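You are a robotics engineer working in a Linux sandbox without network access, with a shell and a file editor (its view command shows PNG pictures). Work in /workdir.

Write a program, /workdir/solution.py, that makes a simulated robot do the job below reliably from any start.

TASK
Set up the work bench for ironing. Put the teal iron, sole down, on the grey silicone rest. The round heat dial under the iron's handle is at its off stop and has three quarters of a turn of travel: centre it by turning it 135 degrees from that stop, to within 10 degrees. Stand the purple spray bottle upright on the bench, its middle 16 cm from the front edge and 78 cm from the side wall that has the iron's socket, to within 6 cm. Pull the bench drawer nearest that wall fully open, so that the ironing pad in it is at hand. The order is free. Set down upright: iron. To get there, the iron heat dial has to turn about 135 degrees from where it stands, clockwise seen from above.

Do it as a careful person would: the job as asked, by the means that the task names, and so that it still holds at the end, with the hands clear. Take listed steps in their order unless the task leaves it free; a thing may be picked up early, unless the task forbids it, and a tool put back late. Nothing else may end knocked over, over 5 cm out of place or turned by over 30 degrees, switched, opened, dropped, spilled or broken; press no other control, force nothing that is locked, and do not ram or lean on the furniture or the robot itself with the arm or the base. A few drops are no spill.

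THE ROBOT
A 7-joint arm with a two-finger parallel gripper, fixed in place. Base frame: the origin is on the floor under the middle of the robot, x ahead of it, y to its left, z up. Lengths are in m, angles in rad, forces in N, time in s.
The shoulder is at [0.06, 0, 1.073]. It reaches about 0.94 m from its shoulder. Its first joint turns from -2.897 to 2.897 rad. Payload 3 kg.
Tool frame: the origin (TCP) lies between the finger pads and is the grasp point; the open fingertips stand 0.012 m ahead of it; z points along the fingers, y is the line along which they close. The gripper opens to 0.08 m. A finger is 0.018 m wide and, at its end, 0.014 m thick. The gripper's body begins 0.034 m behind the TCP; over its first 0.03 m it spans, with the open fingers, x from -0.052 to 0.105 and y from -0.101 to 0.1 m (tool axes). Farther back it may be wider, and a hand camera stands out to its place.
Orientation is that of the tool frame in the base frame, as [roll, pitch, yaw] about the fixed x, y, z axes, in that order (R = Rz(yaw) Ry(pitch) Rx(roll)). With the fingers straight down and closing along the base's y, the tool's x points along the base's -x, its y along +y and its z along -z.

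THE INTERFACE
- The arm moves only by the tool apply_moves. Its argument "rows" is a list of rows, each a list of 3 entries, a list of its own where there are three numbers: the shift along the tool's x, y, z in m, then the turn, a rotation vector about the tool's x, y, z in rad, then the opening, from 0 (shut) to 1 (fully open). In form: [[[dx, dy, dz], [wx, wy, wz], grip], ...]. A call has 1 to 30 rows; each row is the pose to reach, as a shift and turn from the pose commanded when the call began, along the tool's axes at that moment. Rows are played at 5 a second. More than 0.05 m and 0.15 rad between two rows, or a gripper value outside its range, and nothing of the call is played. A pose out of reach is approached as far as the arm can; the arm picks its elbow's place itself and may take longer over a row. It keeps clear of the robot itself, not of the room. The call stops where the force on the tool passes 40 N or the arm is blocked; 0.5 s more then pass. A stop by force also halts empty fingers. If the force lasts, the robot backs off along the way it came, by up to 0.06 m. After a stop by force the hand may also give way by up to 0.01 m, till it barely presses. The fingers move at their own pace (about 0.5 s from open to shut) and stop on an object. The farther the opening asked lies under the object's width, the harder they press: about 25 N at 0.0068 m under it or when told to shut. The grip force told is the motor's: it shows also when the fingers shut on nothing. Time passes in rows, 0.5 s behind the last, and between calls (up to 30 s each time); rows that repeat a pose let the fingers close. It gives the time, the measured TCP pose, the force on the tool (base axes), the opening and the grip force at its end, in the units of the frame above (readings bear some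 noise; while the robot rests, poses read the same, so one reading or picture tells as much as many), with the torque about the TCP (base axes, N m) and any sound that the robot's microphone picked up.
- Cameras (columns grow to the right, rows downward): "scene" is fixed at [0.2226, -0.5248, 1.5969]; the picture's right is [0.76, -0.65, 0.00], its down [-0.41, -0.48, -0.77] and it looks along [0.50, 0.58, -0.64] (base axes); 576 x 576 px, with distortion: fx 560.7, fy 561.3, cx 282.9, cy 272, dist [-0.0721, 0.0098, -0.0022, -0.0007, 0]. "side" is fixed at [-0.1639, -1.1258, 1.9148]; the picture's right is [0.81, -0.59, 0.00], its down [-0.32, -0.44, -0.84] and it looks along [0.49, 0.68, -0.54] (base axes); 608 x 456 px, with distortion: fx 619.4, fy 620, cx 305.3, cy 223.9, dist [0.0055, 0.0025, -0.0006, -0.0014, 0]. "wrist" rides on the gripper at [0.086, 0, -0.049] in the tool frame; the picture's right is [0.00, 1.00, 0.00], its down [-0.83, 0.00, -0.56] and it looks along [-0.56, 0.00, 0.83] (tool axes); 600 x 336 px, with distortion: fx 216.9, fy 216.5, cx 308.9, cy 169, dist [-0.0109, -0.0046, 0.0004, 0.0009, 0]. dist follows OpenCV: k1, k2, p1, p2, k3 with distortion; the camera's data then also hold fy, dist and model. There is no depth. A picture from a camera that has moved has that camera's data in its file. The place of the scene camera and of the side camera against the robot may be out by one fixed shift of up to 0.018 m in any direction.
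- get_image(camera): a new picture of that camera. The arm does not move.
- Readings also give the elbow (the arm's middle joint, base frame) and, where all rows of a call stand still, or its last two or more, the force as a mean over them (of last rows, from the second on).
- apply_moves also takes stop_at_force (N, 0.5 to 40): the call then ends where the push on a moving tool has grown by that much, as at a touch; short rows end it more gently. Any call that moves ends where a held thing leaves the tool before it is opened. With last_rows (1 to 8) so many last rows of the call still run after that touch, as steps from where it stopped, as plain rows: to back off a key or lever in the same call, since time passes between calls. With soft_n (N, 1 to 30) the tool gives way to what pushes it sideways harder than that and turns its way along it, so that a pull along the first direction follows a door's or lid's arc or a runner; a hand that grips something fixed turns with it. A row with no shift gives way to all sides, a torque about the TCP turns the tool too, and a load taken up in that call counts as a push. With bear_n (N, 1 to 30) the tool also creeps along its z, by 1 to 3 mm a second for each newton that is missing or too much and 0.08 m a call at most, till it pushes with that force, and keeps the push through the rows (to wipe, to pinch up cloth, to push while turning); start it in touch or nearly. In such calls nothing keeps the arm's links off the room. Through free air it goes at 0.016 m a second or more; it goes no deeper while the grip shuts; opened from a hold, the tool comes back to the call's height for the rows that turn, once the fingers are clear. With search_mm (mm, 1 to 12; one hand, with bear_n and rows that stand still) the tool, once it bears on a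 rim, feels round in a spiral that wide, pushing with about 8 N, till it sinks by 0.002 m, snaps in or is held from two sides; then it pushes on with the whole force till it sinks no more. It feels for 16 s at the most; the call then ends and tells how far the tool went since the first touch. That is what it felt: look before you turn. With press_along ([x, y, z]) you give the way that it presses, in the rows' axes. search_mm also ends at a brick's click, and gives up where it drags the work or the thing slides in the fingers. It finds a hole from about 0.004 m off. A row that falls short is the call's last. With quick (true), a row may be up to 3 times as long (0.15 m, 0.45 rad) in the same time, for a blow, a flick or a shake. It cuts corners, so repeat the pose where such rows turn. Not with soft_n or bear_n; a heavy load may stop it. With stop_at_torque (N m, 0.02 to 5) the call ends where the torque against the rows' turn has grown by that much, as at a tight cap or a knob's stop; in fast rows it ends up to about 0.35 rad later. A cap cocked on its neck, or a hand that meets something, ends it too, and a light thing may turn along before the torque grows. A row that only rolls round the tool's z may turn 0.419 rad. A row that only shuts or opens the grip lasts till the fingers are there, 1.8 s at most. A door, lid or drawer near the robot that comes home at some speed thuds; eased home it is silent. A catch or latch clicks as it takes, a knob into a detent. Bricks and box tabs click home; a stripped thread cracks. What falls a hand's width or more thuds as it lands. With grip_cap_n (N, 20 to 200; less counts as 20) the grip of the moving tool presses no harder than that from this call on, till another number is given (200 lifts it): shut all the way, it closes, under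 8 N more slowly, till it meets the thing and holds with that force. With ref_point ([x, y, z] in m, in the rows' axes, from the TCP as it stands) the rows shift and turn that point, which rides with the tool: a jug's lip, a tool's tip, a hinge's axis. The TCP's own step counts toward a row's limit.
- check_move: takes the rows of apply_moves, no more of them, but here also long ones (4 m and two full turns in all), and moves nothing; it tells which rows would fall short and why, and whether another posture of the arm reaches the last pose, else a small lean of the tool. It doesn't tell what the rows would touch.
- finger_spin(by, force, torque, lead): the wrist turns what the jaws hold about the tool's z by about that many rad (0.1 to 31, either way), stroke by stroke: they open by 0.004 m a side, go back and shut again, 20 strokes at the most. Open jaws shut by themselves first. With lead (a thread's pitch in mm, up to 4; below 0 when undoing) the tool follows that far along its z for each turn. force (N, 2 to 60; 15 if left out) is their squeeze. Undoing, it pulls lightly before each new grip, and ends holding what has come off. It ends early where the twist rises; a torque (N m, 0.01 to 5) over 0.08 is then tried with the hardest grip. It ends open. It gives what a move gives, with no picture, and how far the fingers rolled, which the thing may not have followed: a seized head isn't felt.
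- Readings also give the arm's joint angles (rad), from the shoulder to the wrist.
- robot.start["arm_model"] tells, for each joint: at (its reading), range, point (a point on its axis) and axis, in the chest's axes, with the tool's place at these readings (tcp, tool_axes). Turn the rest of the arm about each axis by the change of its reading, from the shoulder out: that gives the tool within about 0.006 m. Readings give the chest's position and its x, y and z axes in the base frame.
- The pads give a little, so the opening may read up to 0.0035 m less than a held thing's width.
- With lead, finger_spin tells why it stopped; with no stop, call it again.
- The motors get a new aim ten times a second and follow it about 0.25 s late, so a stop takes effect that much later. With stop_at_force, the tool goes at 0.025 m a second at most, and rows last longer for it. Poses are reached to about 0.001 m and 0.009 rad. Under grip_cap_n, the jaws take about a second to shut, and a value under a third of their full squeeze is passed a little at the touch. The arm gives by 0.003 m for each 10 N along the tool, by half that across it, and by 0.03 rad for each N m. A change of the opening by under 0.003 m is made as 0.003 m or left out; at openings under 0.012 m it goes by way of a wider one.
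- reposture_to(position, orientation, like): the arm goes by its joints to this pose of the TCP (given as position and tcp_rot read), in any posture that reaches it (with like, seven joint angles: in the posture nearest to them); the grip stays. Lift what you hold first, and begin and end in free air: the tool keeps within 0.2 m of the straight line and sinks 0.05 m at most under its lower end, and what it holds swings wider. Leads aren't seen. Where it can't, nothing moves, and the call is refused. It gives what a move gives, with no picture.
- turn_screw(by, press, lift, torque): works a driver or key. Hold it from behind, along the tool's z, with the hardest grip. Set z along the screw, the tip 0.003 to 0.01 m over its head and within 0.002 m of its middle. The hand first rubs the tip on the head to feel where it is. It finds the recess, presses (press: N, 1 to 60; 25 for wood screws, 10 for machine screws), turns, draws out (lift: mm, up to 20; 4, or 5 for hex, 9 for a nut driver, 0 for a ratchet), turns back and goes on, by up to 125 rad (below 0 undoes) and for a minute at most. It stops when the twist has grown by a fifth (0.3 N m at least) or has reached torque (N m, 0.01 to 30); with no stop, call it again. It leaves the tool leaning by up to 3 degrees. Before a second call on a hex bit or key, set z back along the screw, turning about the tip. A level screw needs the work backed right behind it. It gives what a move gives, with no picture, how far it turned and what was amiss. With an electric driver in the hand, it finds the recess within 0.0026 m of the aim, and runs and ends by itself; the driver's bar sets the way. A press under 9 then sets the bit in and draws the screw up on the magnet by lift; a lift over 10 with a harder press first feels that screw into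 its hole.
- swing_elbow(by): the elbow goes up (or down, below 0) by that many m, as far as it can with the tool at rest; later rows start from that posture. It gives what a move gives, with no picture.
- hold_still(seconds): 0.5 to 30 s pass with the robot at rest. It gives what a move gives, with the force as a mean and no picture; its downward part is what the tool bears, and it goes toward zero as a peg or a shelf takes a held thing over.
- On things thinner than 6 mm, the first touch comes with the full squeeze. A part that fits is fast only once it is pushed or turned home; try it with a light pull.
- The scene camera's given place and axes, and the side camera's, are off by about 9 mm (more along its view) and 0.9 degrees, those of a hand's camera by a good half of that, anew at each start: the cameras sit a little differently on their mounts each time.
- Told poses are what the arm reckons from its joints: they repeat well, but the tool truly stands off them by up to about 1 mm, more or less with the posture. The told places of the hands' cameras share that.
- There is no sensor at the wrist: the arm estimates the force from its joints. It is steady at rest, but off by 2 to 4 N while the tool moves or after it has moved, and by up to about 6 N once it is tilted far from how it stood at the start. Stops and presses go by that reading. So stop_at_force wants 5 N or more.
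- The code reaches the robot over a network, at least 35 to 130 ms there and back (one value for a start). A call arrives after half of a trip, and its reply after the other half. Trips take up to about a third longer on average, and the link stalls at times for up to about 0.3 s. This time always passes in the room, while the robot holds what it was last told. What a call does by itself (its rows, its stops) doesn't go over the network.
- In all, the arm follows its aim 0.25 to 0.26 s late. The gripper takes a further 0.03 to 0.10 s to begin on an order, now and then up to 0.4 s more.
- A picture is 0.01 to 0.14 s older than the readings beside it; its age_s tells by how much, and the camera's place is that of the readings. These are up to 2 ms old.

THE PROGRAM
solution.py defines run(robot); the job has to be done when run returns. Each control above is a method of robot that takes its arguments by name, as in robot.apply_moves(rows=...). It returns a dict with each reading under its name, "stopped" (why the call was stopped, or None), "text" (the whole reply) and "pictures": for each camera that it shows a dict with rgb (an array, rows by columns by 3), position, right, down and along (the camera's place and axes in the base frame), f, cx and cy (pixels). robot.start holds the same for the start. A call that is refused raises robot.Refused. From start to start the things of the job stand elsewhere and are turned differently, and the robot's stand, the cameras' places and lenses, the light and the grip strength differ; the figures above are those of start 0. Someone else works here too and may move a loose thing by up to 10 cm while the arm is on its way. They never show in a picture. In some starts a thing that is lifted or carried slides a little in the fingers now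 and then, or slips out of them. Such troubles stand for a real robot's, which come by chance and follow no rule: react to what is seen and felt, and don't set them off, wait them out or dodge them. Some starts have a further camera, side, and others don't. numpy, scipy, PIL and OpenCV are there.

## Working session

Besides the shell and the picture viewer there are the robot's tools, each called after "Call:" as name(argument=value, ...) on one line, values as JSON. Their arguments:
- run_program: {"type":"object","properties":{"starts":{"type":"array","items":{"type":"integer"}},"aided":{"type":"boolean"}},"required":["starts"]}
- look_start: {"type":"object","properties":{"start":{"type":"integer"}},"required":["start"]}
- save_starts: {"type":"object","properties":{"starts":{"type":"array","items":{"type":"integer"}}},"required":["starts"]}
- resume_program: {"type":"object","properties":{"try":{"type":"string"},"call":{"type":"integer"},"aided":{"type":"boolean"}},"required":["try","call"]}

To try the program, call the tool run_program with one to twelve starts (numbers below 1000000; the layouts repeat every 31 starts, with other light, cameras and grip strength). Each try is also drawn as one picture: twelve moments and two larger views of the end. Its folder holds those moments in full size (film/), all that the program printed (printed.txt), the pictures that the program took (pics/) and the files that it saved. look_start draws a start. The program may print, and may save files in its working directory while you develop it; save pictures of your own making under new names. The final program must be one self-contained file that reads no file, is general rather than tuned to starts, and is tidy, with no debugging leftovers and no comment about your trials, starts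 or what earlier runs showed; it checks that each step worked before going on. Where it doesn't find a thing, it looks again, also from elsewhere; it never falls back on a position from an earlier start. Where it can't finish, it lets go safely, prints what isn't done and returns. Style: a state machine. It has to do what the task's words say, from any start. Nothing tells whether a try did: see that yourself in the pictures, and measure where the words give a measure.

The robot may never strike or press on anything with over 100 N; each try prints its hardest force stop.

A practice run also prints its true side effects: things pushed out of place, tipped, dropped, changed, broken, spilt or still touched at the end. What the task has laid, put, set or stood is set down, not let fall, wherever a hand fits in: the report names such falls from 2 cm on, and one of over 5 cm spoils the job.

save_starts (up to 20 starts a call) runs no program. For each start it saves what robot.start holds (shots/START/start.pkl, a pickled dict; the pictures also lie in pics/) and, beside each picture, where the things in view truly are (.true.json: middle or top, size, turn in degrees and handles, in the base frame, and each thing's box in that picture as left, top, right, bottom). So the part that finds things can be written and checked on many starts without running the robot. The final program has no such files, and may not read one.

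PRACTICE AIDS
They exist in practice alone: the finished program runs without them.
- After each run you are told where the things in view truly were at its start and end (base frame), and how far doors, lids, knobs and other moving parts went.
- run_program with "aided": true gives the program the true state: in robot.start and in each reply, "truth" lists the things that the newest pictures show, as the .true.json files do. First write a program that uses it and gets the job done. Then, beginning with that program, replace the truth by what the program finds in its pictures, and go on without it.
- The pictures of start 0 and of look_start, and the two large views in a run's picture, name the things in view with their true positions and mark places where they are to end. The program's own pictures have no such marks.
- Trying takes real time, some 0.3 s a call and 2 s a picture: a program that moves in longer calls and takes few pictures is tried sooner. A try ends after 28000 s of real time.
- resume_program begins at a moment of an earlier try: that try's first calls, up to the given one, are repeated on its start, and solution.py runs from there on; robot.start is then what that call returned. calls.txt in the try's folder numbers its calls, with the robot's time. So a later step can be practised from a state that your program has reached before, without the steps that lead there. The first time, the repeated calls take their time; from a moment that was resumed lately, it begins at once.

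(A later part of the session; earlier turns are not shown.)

Call:
run_program(starts=[260,261,263,265,267,269,272,273,275,276])

```text
start 260: the program ran to its end; ended at 229 s after 130 calls; force stops 0; side effects: none; picture: runs/029_start260/film.png
truly, at the start (base frame, m): iron middle [0.82, -0.082, 0.836], turned -19.0 degrees; silicone iron rest middle [0.646, -0.345, 0.766], turned 129.0 degrees; iron heat dial middle [0.834, -0.086, 0.839], turned to 0.0 degrees (shut 0.0, open 270.0); small spray bottle middle [0.421, -0.448, 0.872], turned -52.0 degrees; work bench top [0.537, -0.637, 0.76], turned 45.0 degrees; left bench drawer middle [0.669, -0.127, 0.632], slid to 0.0 (shut 0.0, open 0.33); small spray bottle trigger middle [0.402, -0.424, 0.94], turned to -0.0 degrees (shut 0.0, open 20.0)
truly, at the end (base frame, m): iron middle [0.648, -0.347, 0.842], turned 39.0 degrees; silicone iron rest middle [0.646, -0.345, 0.766], turned 129.0 degrees; iron heat dial middle [0.659, -0.338, 0.845], turned to 132.5 degrees (shut 0.0, open 270.0); small spray bottle middle [0.323, -0.422, 0.872], turned -54.0 degrees; work bench top [0.537, -0.637, 0.76], turned 45.0 degrees; left bench drawer middle [0.437, 0.105, 0.632], slid to 0.3282 (shut 0.0, open 0.33); iron cord middle [0.841, -0.05, 0.934]; bench light switch rocker middle [0.795, 0.187, 1.243], turned to 7.0 degrees (shut -7.0, open 7.0); iron plug middle [0.974, 0.013, 1.3], turned -45.0 degrees
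truly, parts that move: iron heat dial turns from 0 (shut) to 270 (open) degrees: 0 at the start, 0 to 132.5 on the way, 132.5 at the end; left bench drawer slides from 0 (shut) to 330 (open) mm: 0 at the start, 0 to 328.4 on the way, 328.2 at the end; small spray bottle trigger turns from 0 (shut) to 20 (open) degrees: -0 at the start, -0 to -0 on the way, -0 at the end; bench light switch rocker turns from -7 (shut) to 7 (open) degrees: 7 at the start, 7 to 7 on the way, 7 at the end; middle bench drawer slides from 0 (shut) to 330 (open) mm: 0 at the start, 0 to 0 on the way, 0 at the end; door handle turns from 0 (shut) to 40 (open) degrees: -0 at the start, -0 to -0 on the way, -0 at the end; room door turns from 0 (shut) to 90 (open) degrees: 0 at the start, 0 to 0 on the way, 0 at the end
The bench is set up for ironing.

start 261: the program ran to its end; ended at 207 s after 112 calls; force stops 0; side effects: none; picture: runs/029_start261/film.png
truly, at the start (base frame, m): iron middle [0.929, -0.001, 0.836], turned 130.0 degrees; silicone iron rest middle [0.742, -0.177, 0.766], turned 45.0 degrees; iron heat dial middle [0.92, 0.01, 0.839], turned to 0.0 degrees (shut 0.0, open 270.0); small spray bottle middle [0.572, -0.21, 0.872], turned -82.0 degrees; work bench top [0.608, -0.566, 0.76], turned 45.0 degrees; left bench drawer middle [0.739, -0.056, 0.632], slid to 0.0 (shut 0.0, open 0.33)
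truly, at the end (base frame, m): iron middle [0.746, -0.179, 0.841], turned 136.0 degrees; silicone iron rest middle [0.743, -0.177, 0.766], turned 45.0 degrees; iron heat dial middle [0.736, -0.168, 0.845], turned to 132.5 degrees (shut 0.0, open 270.0); small spray bottle middle [0.392, -0.342, 0.872], turned -85.0 degrees; work bench top [0.608, -0.566, 0.76], turned 45.0 degrees; left bench drawer middle [0.506, 0.177, 0.632], slid to 0.33 (shut 0.0, open 0.33); iron cord middle [0.821, 0.065, 0.948]; bench light switch rocker middle [0.866, 0.258, 1.243], turned to 7.0 degrees (shut -7.0, open 7.0); iron plug middle [1.045, 0.083, 1.3], turned -45.0 degrees
truly, parts that move: iron heat dial turns from 0 (shut) to 270 (open) degrees: 0 at the start, 0 to 132.5 on the way, 132.5 at the end; left bench drawer slides from 0 (shut) to 330 (open) mm: 0 at the start, 0 to 330 on the way, 330 at the end; small spray bottle trigger turns from 0 (shut) to 20 (open) degrees: -0 at the start, -0 to -0 on the way, -0 at the end; bench light switch rocker turns from -7 (shut) to 7 (open) degrees: 7 at the start, 7 to 7 on the way, 7 at the end; middle bench drawer slides from 0 (shut) to 330 (open) mm: 0 at the start, 0 to 0 on the way, 0 at the end; door handle turns from 0 (shut) to 40 (open) degrees: -0 at the start, -0 to -0 on the way, -0 at the end; room door turns from 0 (shut) to 90 (open) degrees: 0 at the start, 0 to 0 on the way, 0 at the end
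The bench is set up for ironing.

start 263: the program ran to its end; ended at 234 s after 130 calls; force stops 0; side effects: none; picture: runs/029_start263/film.png
truly, at the start (base frame, m): iron middle [0.846, -0.038, 0.836], turned -100.0 degrees; silicone iron rest middle [0.672, -0.247, 0.766], turned 45.0 degrees; iron heat dial middle [0.844, -0.052, 0.839], turned to 0.0 degrees (shut 0.0, open 270.0); small spray bottle middle [0.501, -0.335, 0.872], turned 136.0 degrees; work bench top [0.537, -0.636, 0.76], turned 45.0 degrees; left bench drawer middle [0.669, -0.127, 0.632], slid to 0.0 (shut 0.0, open 0.33); small spray bottle trigger middle [0.523, -0.357, 0.94], turned to -0.0 degrees (shut 0.0, open 20.0)
truly, at the end (base frame, m): iron middle [0.672, -0.246, 0.842], turned -45.0 degrees; silicone iron rest middle [0.672, -0.247, 0.766], turned 45.0 degrees; iron heat dial middle [0.683, -0.257, 0.845], turned to 134.9 degrees (shut 0.0, open 270.0); small spray bottle middle [0.33, -0.44, 0.872], turned 133.0 degrees; work bench top [0.537, -0.636, 0.76], turned 45.0 degrees; left bench drawer middle [0.437, 0.105, 0.632], slid to 0.3282 (shut 0.0, open 0.33); bench light switch rocker middle [0.795, 0.187, 1.243], turned to 7.0 degrees (shut -7.0, open 7.0); iron plug middle [0.974, 0.013, 1.3], turned -45.0 degrees; iron cord middle [0.915, -0.158, 0.927]
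truly, parts that move: iron heat dial turns from 0 (shut) to 270 (open) degrees: 0 at the start, 0 to 134.9 on the way, 134.9 at the end; left bench drawer slides from 0 (shut) to 330 (open) mm: 0 at the start, 0 to 328.3 on the way, 328.2 at the end; small spray bottle trigger turns from 0 (shut) to 20 (open) degrees: -0 at the start, -0 to -0 on the way, -0 at the end; bench light switch rocker turns from -7 (shut) to 7 (open) degrees: 7 at the start, 7 to 7 on the way, 7 at the end; middle bench drawer slides from 0 (shut) to 330 (open) mm: 0 at the start, 0 to 0 on the way, 0 at the end; door handle turns from 0 (shut) to 40 (open) degrees: -0 at the start, -0 to -0 on the way, -0 at the end; room door turns from 0 (shut) to 90 (open) degrees: 0 at the start, 0 to 0 on the way, 0 at the end
The bench is set up for ironing.

start 265: the program ran to its end; ended at 225 s after 127 calls; force stops 0; side effects: none; picture: runs/029_start265/film.png
truly, at the start (base frame, m): iron middle [0.85, -0.243, 0.836], turned -44.0 degrees; silicone iron rest middle [0.707, -0.424, 0.766], turned 45.0 degrees; iron heat dial middle [0.861, -0.254, 0.839], turned to 0.0 degrees (shut 0.0, open 270.0); small spray bottle middle [0.474, -0.475, 0.872], turned 45.0 degrees; work bench top [0.573, -0.813, 0.76], turned 45.0 degrees; left bench drawer middle [0.704, -0.303, 0.632], slid to 0.0 (shut 0.0, open 0.33); latch bolt middle [0.653, 0.24, 1.0], slid to -0.0 (shut 0.0, open 0.014); door handle middle [0.584, 0.31, 1.0], turned to -0.0 degrees (shut 0.0, open 40.0); bench light switch rocker middle [0.831, 0.01, 1.243], turned to 7.0 degrees (shut -7.0, open 7.0)
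truly, at the end (base frame, m): iron middle [0.706, -0.423, 0.841], turned -45.0 degrees; silicone iron rest middle [0.707, -0.424, 0.766], turned 45.0 degrees; iron heat dial middle [0.717, -0.434, 0.845], turned to 136.9 degrees (shut 0.0, open 270.0); small spray bottle middle [0.354, -0.6, 0.872], turned 45.0 degrees; work bench top [0.573, -0.813, 0.76], turned 45.0 degrees; left bench drawer middle [0.471, -0.07, 0.632], slid to 0.33 (shut 0.0, open 0.33); bench light switch rocker middle [0.831, 0.01, 1.243], turned to 7.0 degrees (shut -7.0, open 7.0); iron cord middle [0.948, -0.346, 0.93]; iron plug middle [1.01, -0.164, 1.3], turned -45.0 degrees
truly, parts that move: iron heat dial turns from 0 (shut) to 270 (open) degrees: 0 at the start, 0 to 136.9 on the way, 136.9 at the end; left bench drawer slides from 0 (shut) to 330 (open) mm: 0 at the start, 0 to 330 on the way, 330 at the end; latch bolt slides from 0 (shut) to 14 (open) mm: -0 at the start, -0 to -0 on the way, -0 at the end; door handle turns from 0 (shut) to 40 (open) degrees: -0 at the start, -0 to -0 on the way, -0 at the end; bench light switch rocker turns from -7 (shut) to 7 (open) degrees: 7 at the start, 7 to 7 on the way, 7 at the end; small spray bottle trigger turns from 0 (shut) to 20 (open) degrees: -0 at the start, -0 to -0 on the way, -0 at the end; middle bench drawer slides from 0 (shut) to 330 (open) mm: 0 at the start, 0 to 0 on the way, 0 at the end; room door turns from 0 (shut) to 90 (open) degrees: 0 at the start, 0 to 0 on the way, 0 at the end
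The bench is set up for ironing.

start 267: the program ran to its end; ended at 212 s after 121 calls; force stops 0; side effects: none; picture: runs/029_start267/film.png
truly, at the start (base frame, m): iron middle [0.93, -0.224, 0.836], turned 130.0 degrees; silicone iron rest middle [0.707, -0.354, 0.766], turned 45.0 degrees; iron heat dial middle [0.92, -0.213, 0.839], turned to 0.0 degrees (shut 0.0, open 270.0); small spray bottle middle [0.524, -0.479, 0.872], turned -106.0 degrees; work bench top [0.573, -0.742, 0.76], turned 45.0 degrees; left bench drawer middle [0.704, -0.233, 0.632], slid to 0.0 (shut 0.0, open 0.33); small spray bottle trigger middle [0.532, -0.45, 0.94], turned to -0.0 degrees (shut 0.0, open 20.0)
truly, at the end (base frame, m): iron middle [0.709, -0.351, 0.841], turned 137.0 degrees; silicone iron rest middle [0.707, -0.353, 0.766], turned 45.0 degrees; iron heat dial middle [0.698, -0.341, 0.845], turned to 136.9 degrees (shut 0.0, open 270.0); small spray bottle middle [0.355, -0.52, 0.872], turned -110.0 degrees; work bench top [0.573, -0.742, 0.76], turned 45.0 degrees; left bench drawer middle [0.471, 0.001, 0.632], slid to 0.33 (shut 0.0, open 0.33); iron cord middle [0.786, -0.1, 0.948]; iron plug middle [1.01, -0.093, 1.3], turned -45.0 degrees
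truly, parts that move: iron heat dial turns from 0 (shut) to 270 (open) degrees: 0 at the start, 0 to 136.9 on the way, 136.9 at the end; left bench drawer slides from 0 (shut) to 330 (open) mm: 0 at the start, 0 to 330 on the way, 330 at the end; small spray bottle trigger turns from 0 (shut) to 20 (open) degrees: -0 at the start, -0 to -0 on the way, -0 at the end; bench light switch rocker turns from -7 (shut) to 7 (open) degrees: 7 at the start, 7 to 7 on the way, 7 at the end; latch bolt slides from 0 (shut) to 14 (open) mm: -0 at the start, -0 to -0 on the way, -0 at the end; middle bench drawer slides from 0 (shut) to 330 (open) mm: 0 at the start, 0 to 0 on the way, 0 at the end; door handle turns from 0 (shut) to 40 (open) degrees: -0 at the start, -0 to -0 on the way, -0 at the end; room door turns from 0 (shut) to 90 (open) degrees: 0 at the start, 0 to 0 on the way, 0 at the end
The bench is set up for ironing.

start 269: the program ran to its end; ended at 275 s after 147 calls; force stops 0; side effects: none; picture: runs/029_start269/film.png
truly, at the start (base frame, m): iron middle [0.581, 0.719, 0.836], turned 48.0 degrees; silicone iron rest middle [0.6, 0.45, 0.766], turned 90.0 degrees; iron heat dial middle [0.591, 0.73, 0.839], turned to 0.0 degrees (shut 0.0, open 270.0); small spray bottle middle [0.562, 0.264, 0.872], turned -161.0 degrees; work bench top [0.78, 0.08, 0.76], turned 90.0 degrees; left bench drawer middle [0.512, 0.533, 0.632], slid to 0.0 (shut 0.0, open 0.33); small spray bottle trigger middle [0.591, 0.274, 0.94], turned to -0.0 degrees (shut 0.0, open 20.0)
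truly, at the end (base frame, m): iron middle [0.598, 0.452, 0.841], turned 0.0 degrees; silicone iron rest middle [0.6, 0.45, 0.766], turned 90.0 degrees; iron heat dial middle [0.613, 0.452, 0.845], turned to 132.7 degrees (shut 0.0, open 270.0); small spray bottle middle [0.482, 0.077, 0.872], turned -162.0 degrees; work bench top [0.78, 0.08, 0.76], turned 90.0 degrees; left bench drawer middle [0.182, 0.533, 0.632], slid to 0.33 (shut 0.0, open 0.33); bench light switch rocker middle [0.38, 0.845, 1.243], turned to 7.0 degrees (shut -7.0, open 7.0); iron cord middle [0.629, 0.687, 0.928]; iron plug middle [0.63, 0.848, 1.3], turned 0.0 degrees
truly, parts that move: iron heat dial turns from 0 (shut) to 270 (open) degrees: 0 at the start, 0 to 132.7 on the way, 132.7 at the end; left bench drawer slides from 0 (shut) to 330 (open) mm: 0 at the start, 0 to 330 on the way, 330 at the end; small spray bottle trigger turns from 0 (shut) to 20 (open) degrees: -0 at the start, -0 to -0 on the way, -0 at the end; bench light switch rocker turns from -7 (shut) to 7 (open) degrees: 7 at the start, 7 to 7 on the way, 7 at the end; middle bench drawer slides from 0 (shut) to 330 (open) mm: 0 at the start, 0 to 0 on the way, 0 at the end; door handle turns from 0 (shut) to 40 (open) degrees: -0 at the start, -0 to -0 on the way, -0 at the end; room door turns from 0 (shut) to 90 (open) degrees: 0 at the start, 0 to 0 on the way, 0 at the end
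The bench is set up for ironing.

start 272: the program ran to its end; ended at 240 s after 136 calls; force stops 0; side effects: none; picture: runs/029_start272/film.png
truly, at the start (base frame, m): iron middle [0.82, 0.361, 0.836], turned 40.0 degrees; silicone iron rest middle [0.828, 0.033, 0.766], turned 96.0 degrees; iron heat dial middle [0.831, 0.371, 0.839], turned to 0.0 degrees (shut 0.0, open 270.0); small spray bottle middle [0.817, -0.156, 0.872], turned 141.0 degrees; left bench drawer middle [0.762, 0.184, 0.632], slid to 0.0 (shut 0.0, open 0.33)
truly, at the end (base frame, m): iron middle [0.825, 0.032, 0.841], turned 7.0 degrees; silicone iron rest middle [0.828, 0.033, 0.766], turned 96.0 degrees; iron heat dial middle [0.84, 0.034, 0.845], turned to 134.3 degrees (shut 0.0, open 270.0); small spray bottle middle [0.733, -0.259, 0.872], turned 139.0 degrees; work bench top [1.03, -0.27, 0.76], turned 90.0 degrees; left bench drawer middle [0.432, 0.184, 0.632], slid to 0.33 (shut 0.0, open 0.33); bench light switch rocker middle [0.63, 0.495, 1.243], turned to 7.0 degrees (shut -7.0, open 7.0); iron cord middle [0.89, 0.305, 0.938]; iron plug middle [0.88, 0.498, 1.3], turned 0.0 degrees
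truly, parts that move: iron heat dial turns from 0 (shut) to 270 (open) degrees: 0 at the start, 0 to 134.3 on the way, 134.3 at the end; left bench drawer slides from 0 (shut) to 330 (open) mm: 0 at the start, 0 to 330 on the way, 330 at the end; small spray bottle trigger turns from 0 (shut) to 20 (open) degrees: -0 at the start, -0 to -0 on the way, -0 at the end; bench light switch rocker turns from -7 (shut) to 7 (open) degrees: 7 at the start, 7 to 7 on the way, 7 at the end; middle bench drawer slides from 0 (shut) to 330 (open) mm: 0 at the start, 0 to 0 on the way, 0 at the end; door handle turns from 0 (shut) to 40 (open) degrees: -0 at the start, -0 to -0 on the way, -0 at the end; room door turns from 0 (shut) to 90 (open) degrees: 0 at the start, 0 to 0 on the way, 0 at the end
The bench is set up for ironing.

start 273: the program ran to its end; ended at 216 s after 115 calls; force stops 0; side effects: none; picture: runs/029_start273/film.png
truly, at the start (base frame, m): iron middle [0.888, 0.038, 0.836], turned 140.0 degrees; silicone iron rest middle [0.715, -0.196, 0.766], turned -133.0 degrees; iron heat dial middle [0.877, 0.048, 0.839], turned to 0.0 degrees (shut 0.0, open 270.0); small spray bottle middle [0.496, -0.243, 0.872], turned 161.0 degrees; work bench top [0.608, -0.495, 0.76], turned 45.0 degrees; left bench drawer middle [0.739, 0.015, 0.632], slid to 0.0 (shut 0.0, open 0.33); small spray bottle trigger middle [0.525, -0.253, 0.94], turned to -0.0 degrees (shut 0.0, open 20.0)
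truly, at the end (base frame, m): iron middle [0.715, -0.194, 0.842], turned 137.0 degrees; silicone iron rest middle [0.715, -0.196, 0.766], turned -133.0 degrees; iron heat dial middle [0.704, -0.184, 0.845], turned to 137.7 degrees (shut 0.0, open 270.0); small spray bottle middle [0.398, -0.284, 0.872], turned 158.0 degrees; work bench top [0.608, -0.495, 0.76], turned 45.0 degrees; left bench drawer middle [0.506, 0.248, 0.632], slid to 0.33 (shut 0.0, open 0.33); iron cord middle [0.822, 0.079, 0.942]; bench light switch rocker middle [0.866, 0.328, 1.243], turned to 7.0 degrees (shut -7.0, open 7.0); iron plug middle [1.045, 0.154, 1.3], turned -45.0 degrees
truly, parts that move: iron heat dial turns from 0 (shut) to 270 (open) degrees: 0 at the start, 0 to 137.7 on the way, 137.7 at the end; left bench drawer slides from 0 (shut) to 330 (open) mm: 0 at the start, 0 to 330 on the way, 330 at the end; small spray bottle trigger turns from 0 (shut) to 20 (open) degrees: -0 at the start, -0 to -0 on the way, -0 at the end; bench light switch rocker turns from -7 (shut) to 7 (open) degrees: 7 at the start, 7 to 7 on the way, 7 at the end; middle bench drawer slides from 0 (shut) to 330 (open) mm: 0 at the start, 0 to 0 on the way, 0 at the end; door handle turns from 0 (shut) to 40 (open) degrees: -0 at the start, -0 to -0 on the way, -0 at the end; room door turns from 0 (shut) to 90 (open) degrees: 0 at the start, 0 to 0 on the way, 0 at the end
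The bench is set up for ironing.

start 275: the program ran to its end; ended at 237 s after 125 calls; force stops 0; side effects: none; picture: runs/029_start275/film.png
truly, at the start (base frame, m): iron middle [0.937, -0.186, 0.836], turned 178.0 degrees; silicone iron rest middle [0.742, -0.389, 0.766], turned 45.0 degrees; iron heat dial middle [0.922, -0.185, 0.839], turned to 0.0 degrees (shut 0.0, open 270.0); small spray bottle middle [0.491, -0.48, 0.872], turned 130.0 degrees; work bench top [0.608, -0.778, 0.76], turned 45.0 degrees; left bench drawer middle [0.739, -0.268, 0.632], slid to 0.0 (shut 0.0, open 0.33); small spray bottle trigger middle [0.511, -0.503, 0.94], turned to -0.0 degrees (shut 0.0, open 20.0)
truly, at the end (base frame, m): iron middle [0.741, -0.388, 0.841], turned 133.0 degrees; silicone iron rest middle [0.74, -0.391, 0.766], turned 43.0 degrees; iron heat dial middle [0.731, -0.377, 0.845], turned to 131.0 degrees (shut 0.0, open 270.0); small spray bottle middle [0.398, -0.582, 0.872], turned 127.0 degrees; work bench top [0.608, -0.778, 0.76], turned 45.0 degrees; left bench drawer middle [0.506, -0.035, 0.632], slid to 0.33 (shut 0.0, open 0.33); iron cord middle [0.808, -0.269, 0.983]
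truly, parts that move: iron heat dial turns from 0 (shut) to 270 (open) degrees: 0 at the start, 0 to 131 on the way, 131 at the end; left bench drawer slides from 0 (shut) to 330 (open) mm: 0 at the start, 0 to 330 on the way, 330 at the end; small spray bottle trigger turns from 0 (shut) to 20 (open) degrees: -0 at the start, -0 to -0 on the way, -0 at the end; middle bench drawer slides from 0 (shut) to 330 (open) mm: 0 at the start, 0 to 0 on the way, 0 at the end; door handle turns from 0 (shut) to 40 (open) degrees: -0 at the start, -0 to -0 on the way, -0 at the end; room door turns from 0 (shut) to 90 (open) degrees: 0 at the start, 0 to 0 on the way, 0 at the end
The bench is set up for ironing.

start 276: the program ran to its end; ended at 259 s after 150 calls; force stops 0; side effects: none; picture: runs/029_start276/film.png
truly, at the start (base frame, m): iron middle [0.846, -0.337, 0.836], turned -173.0 degrees; silicone iron rest middle [0.672, -0.53, 0.766], turned 45.0 degrees; iron heat dial middle [0.831, -0.339, 0.839], turned to 0.0 degrees (shut 0.0, open 270.0); small spray bottle middle [0.443, -0.58, 0.872], turned -70.0 degrees; work bench top [0.537, -0.919, 0.76], turned 45.0 degrees; left bench drawer middle [0.669, -0.41, 0.632], slid to 0.0 (shut 0.0, open 0.33); bench light switch rocker middle [0.795, -0.096, 1.243], turned to 7.0 degrees (shut -7.0, open 7.0); iron cord middle [0.836, -0.254, 0.923]; door handle middle [0.548, 0.204, 1.0], turned to -0.0 degrees (shut 0.0, open 40.0); small spray bottle trigger middle [0.433, -0.551, 0.94], turned to -0.0 degrees (shut 0.0, open 20.0)
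truly, at the end (base frame, m): iron middle [0.666, -0.531, 0.844], turned 134.0 degrees; silicone iron rest middle [0.672, -0.53, 0.766], turned 45.0 degrees; iron heat dial middle [0.656, -0.521, 0.847], turned to 133.6 degrees (shut 0.0, open 270.0); small spray bottle middle [0.316, -0.702, 0.872], turned -72.0 degrees; work bench top [0.537, -0.919, 0.76], turned 45.0 degrees; left bench drawer middle [0.435, -0.176, 0.632], slid to 0.33 (shut 0.0, open 0.33); iron cord middle [0.794, -0.31, 0.926]; bench light switch rocker middle [0.795, -0.096, 1.243], turned to 7.0 degrees (shut -7.0, open 7.0); iron plug middle [0.974, -0.27, 1.3], turned -45.0 degrees
truly, parts that move: iron heat dial turns from 0 (shut) to 270 (open) degrees: 0 at the start, 0 to 133.6 on the way, 133.6 at the end; left bench drawer slides from 0 (shut) to 330 (open) mm: 0 at the start, 0 to 330 on the way, 330 at the end; bench light switch rocker turns from -7 (shut) to 7 (open) degrees: 7 at the start, 7 to 7 on the way, 7 at the end; door handle turns from 0 (shut) to 40 (open) degrees: -0 at the start, -0 to -0 on the way, -0 at the end; small spray bottle trigger turns from 0 (shut) to 20 (open) degrees: -0 at the start, -0 to -0 on the way, -0 at the end; middle bench drawer slides from 0 (shut) to 330 (open) mm: 0 at the start, 0 to 0 on the way, 0 at the end; room door turns from 0 (shut) to 90 (open) degrees: 0 at the start, 0 to 0 on the way, 0 at the end
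iron: the iron slipped or caught on the way
The bench is set up for ironing.
```

View /workdir/runs/029_start276/film.png

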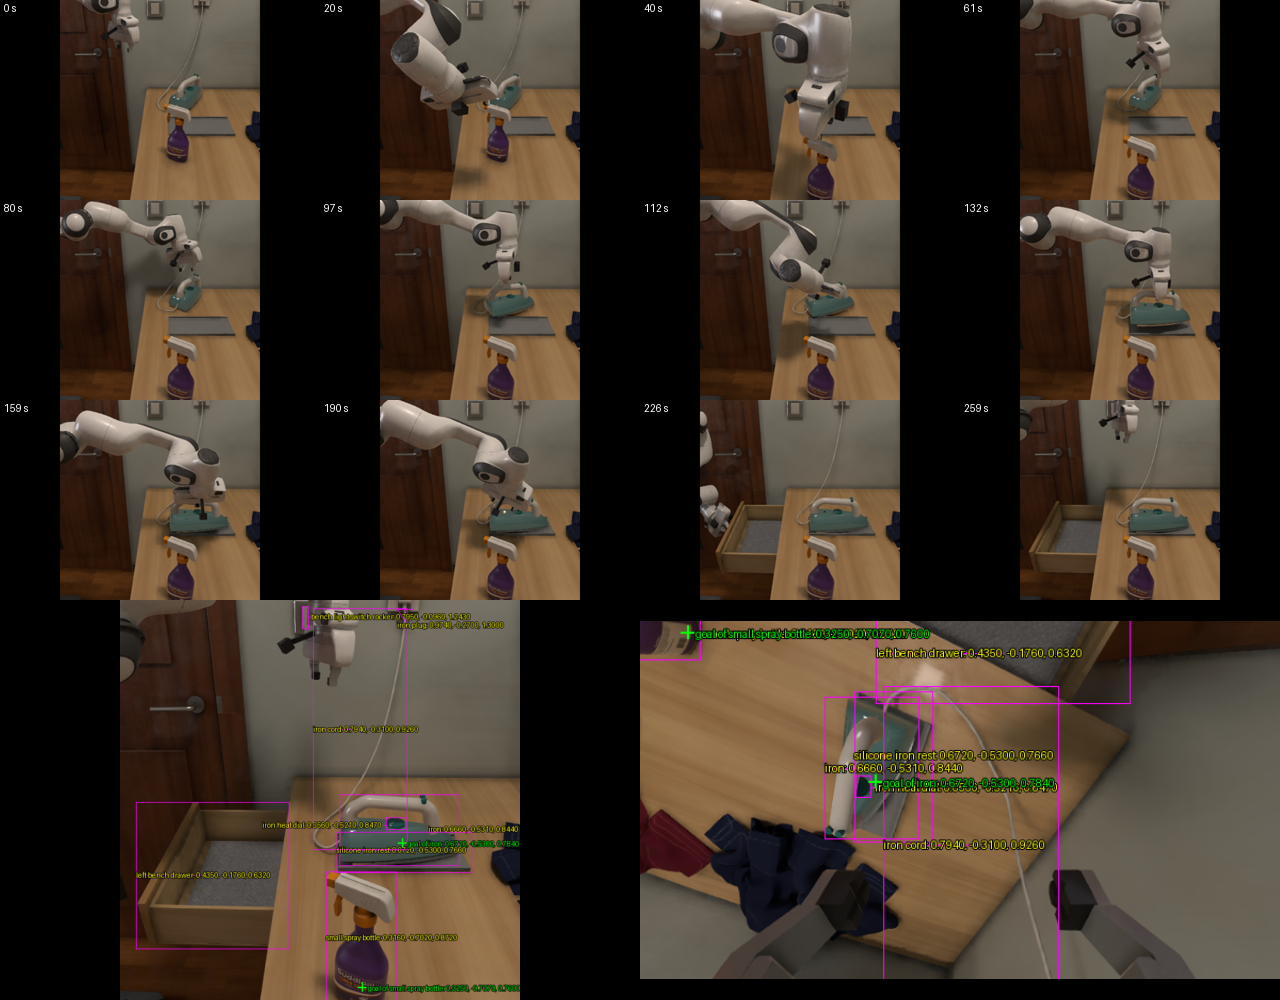

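View /workdir/runs/029_start269/film.png

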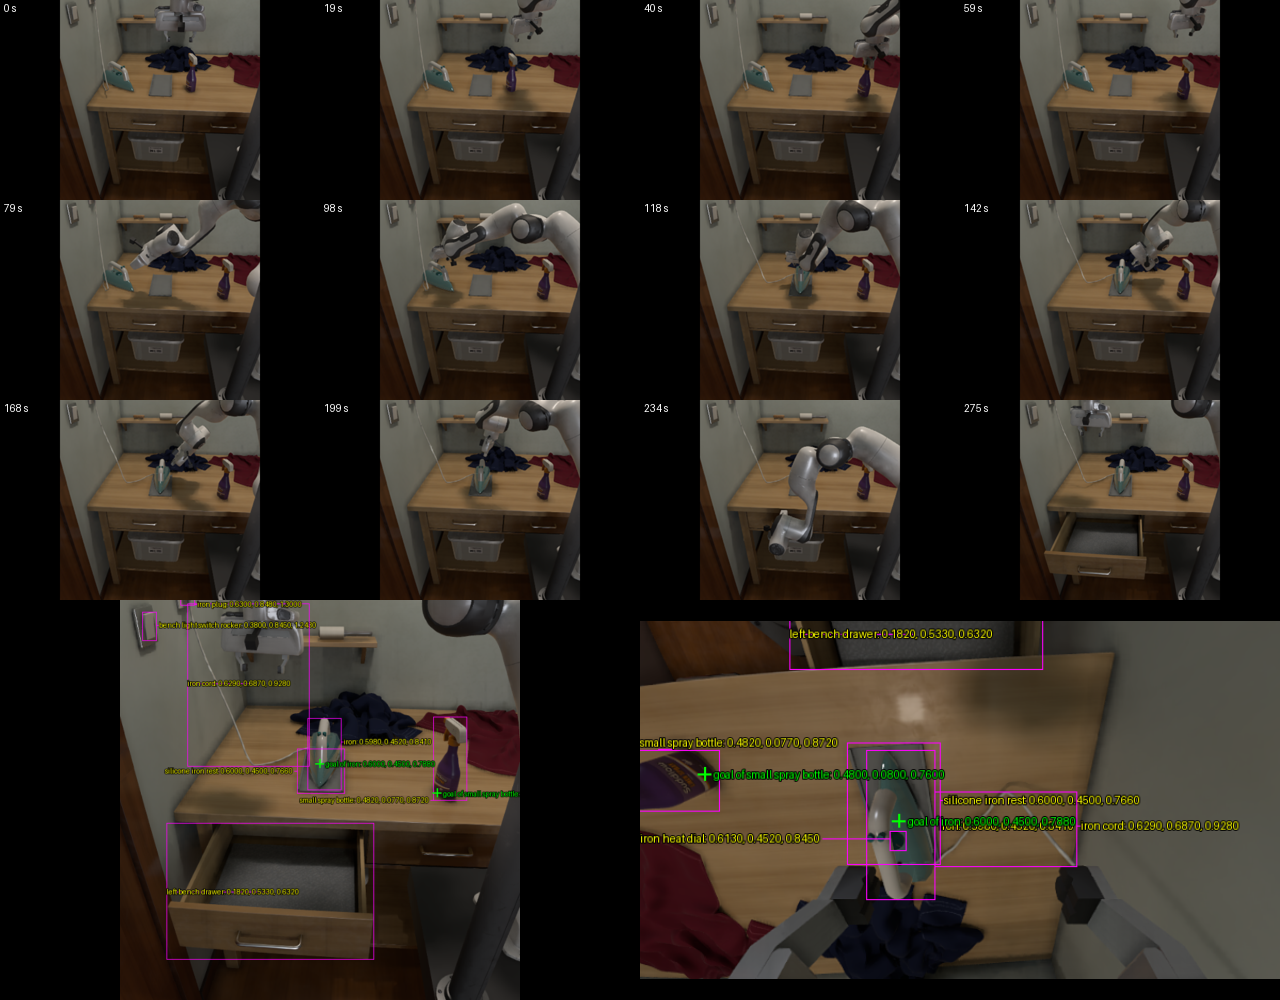

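```bash
cd /workdir; md5sum solution.py runs/029_start276/solution.py runs/027_start249/solution.py; grep -l "slipped" runs/02[789]_*/printed.txt; cat runs/02[789]_*/printed.txt | cut -c1-60 | sort | uniq -c; ls runs/029_start276/film runs/029_start276/pics | tail -30
```

```text
b25e7522b301b97160dbd1c7b129438e  solution.py
b25e7522b301b97160dbd1c7b129438e  runs/029_start276/solution.py
b25e7522b301b97160dbd1c7b129438e  runs/027_start249/solution.py
runs/028_start259/printed.txt
runs/028_start278/printed.txt
runs/029_start276/printed.txt
      6 Not done: the drawer fully open (it stands 19 of 33 cm out, 
      2 Not done: the drawer fully open (it stands 23 of 33 cm out, 
      1 Not done: the drawer fully open (it stands 24 of 33 cm out, 
      1 Not done: the drawer fully open (it stands 28 of 33 cm out, 
      3 Not done: the drawer fully open (it stands 29 of 33 cm out, 
     18 The bench is set up for ironing.
      3 iron: the iron slipped or caught on the way
055_wrist.json
055_wrist.png
061_wrist.json
061_wrist.png
075_wrist.json
075_wrist.png
078_wrist.json
078_wrist.png
084_wrist.json
084_wrist.png
088_wrist.json
088_wrist.png
093_wrist.json
093_wrist.png
107_wrist.json
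107_wrist.png
110_wrist.json
110_wrist.png
114_wrist.json
114_wrist.png
138_wrist.json
138_wrist.png
144_wrist.json
144_wrist.png
170_wrist.json
170_wrist.png
179_wrist.json
179_wrist.png
181_wrist.json
181_wrist.png
```

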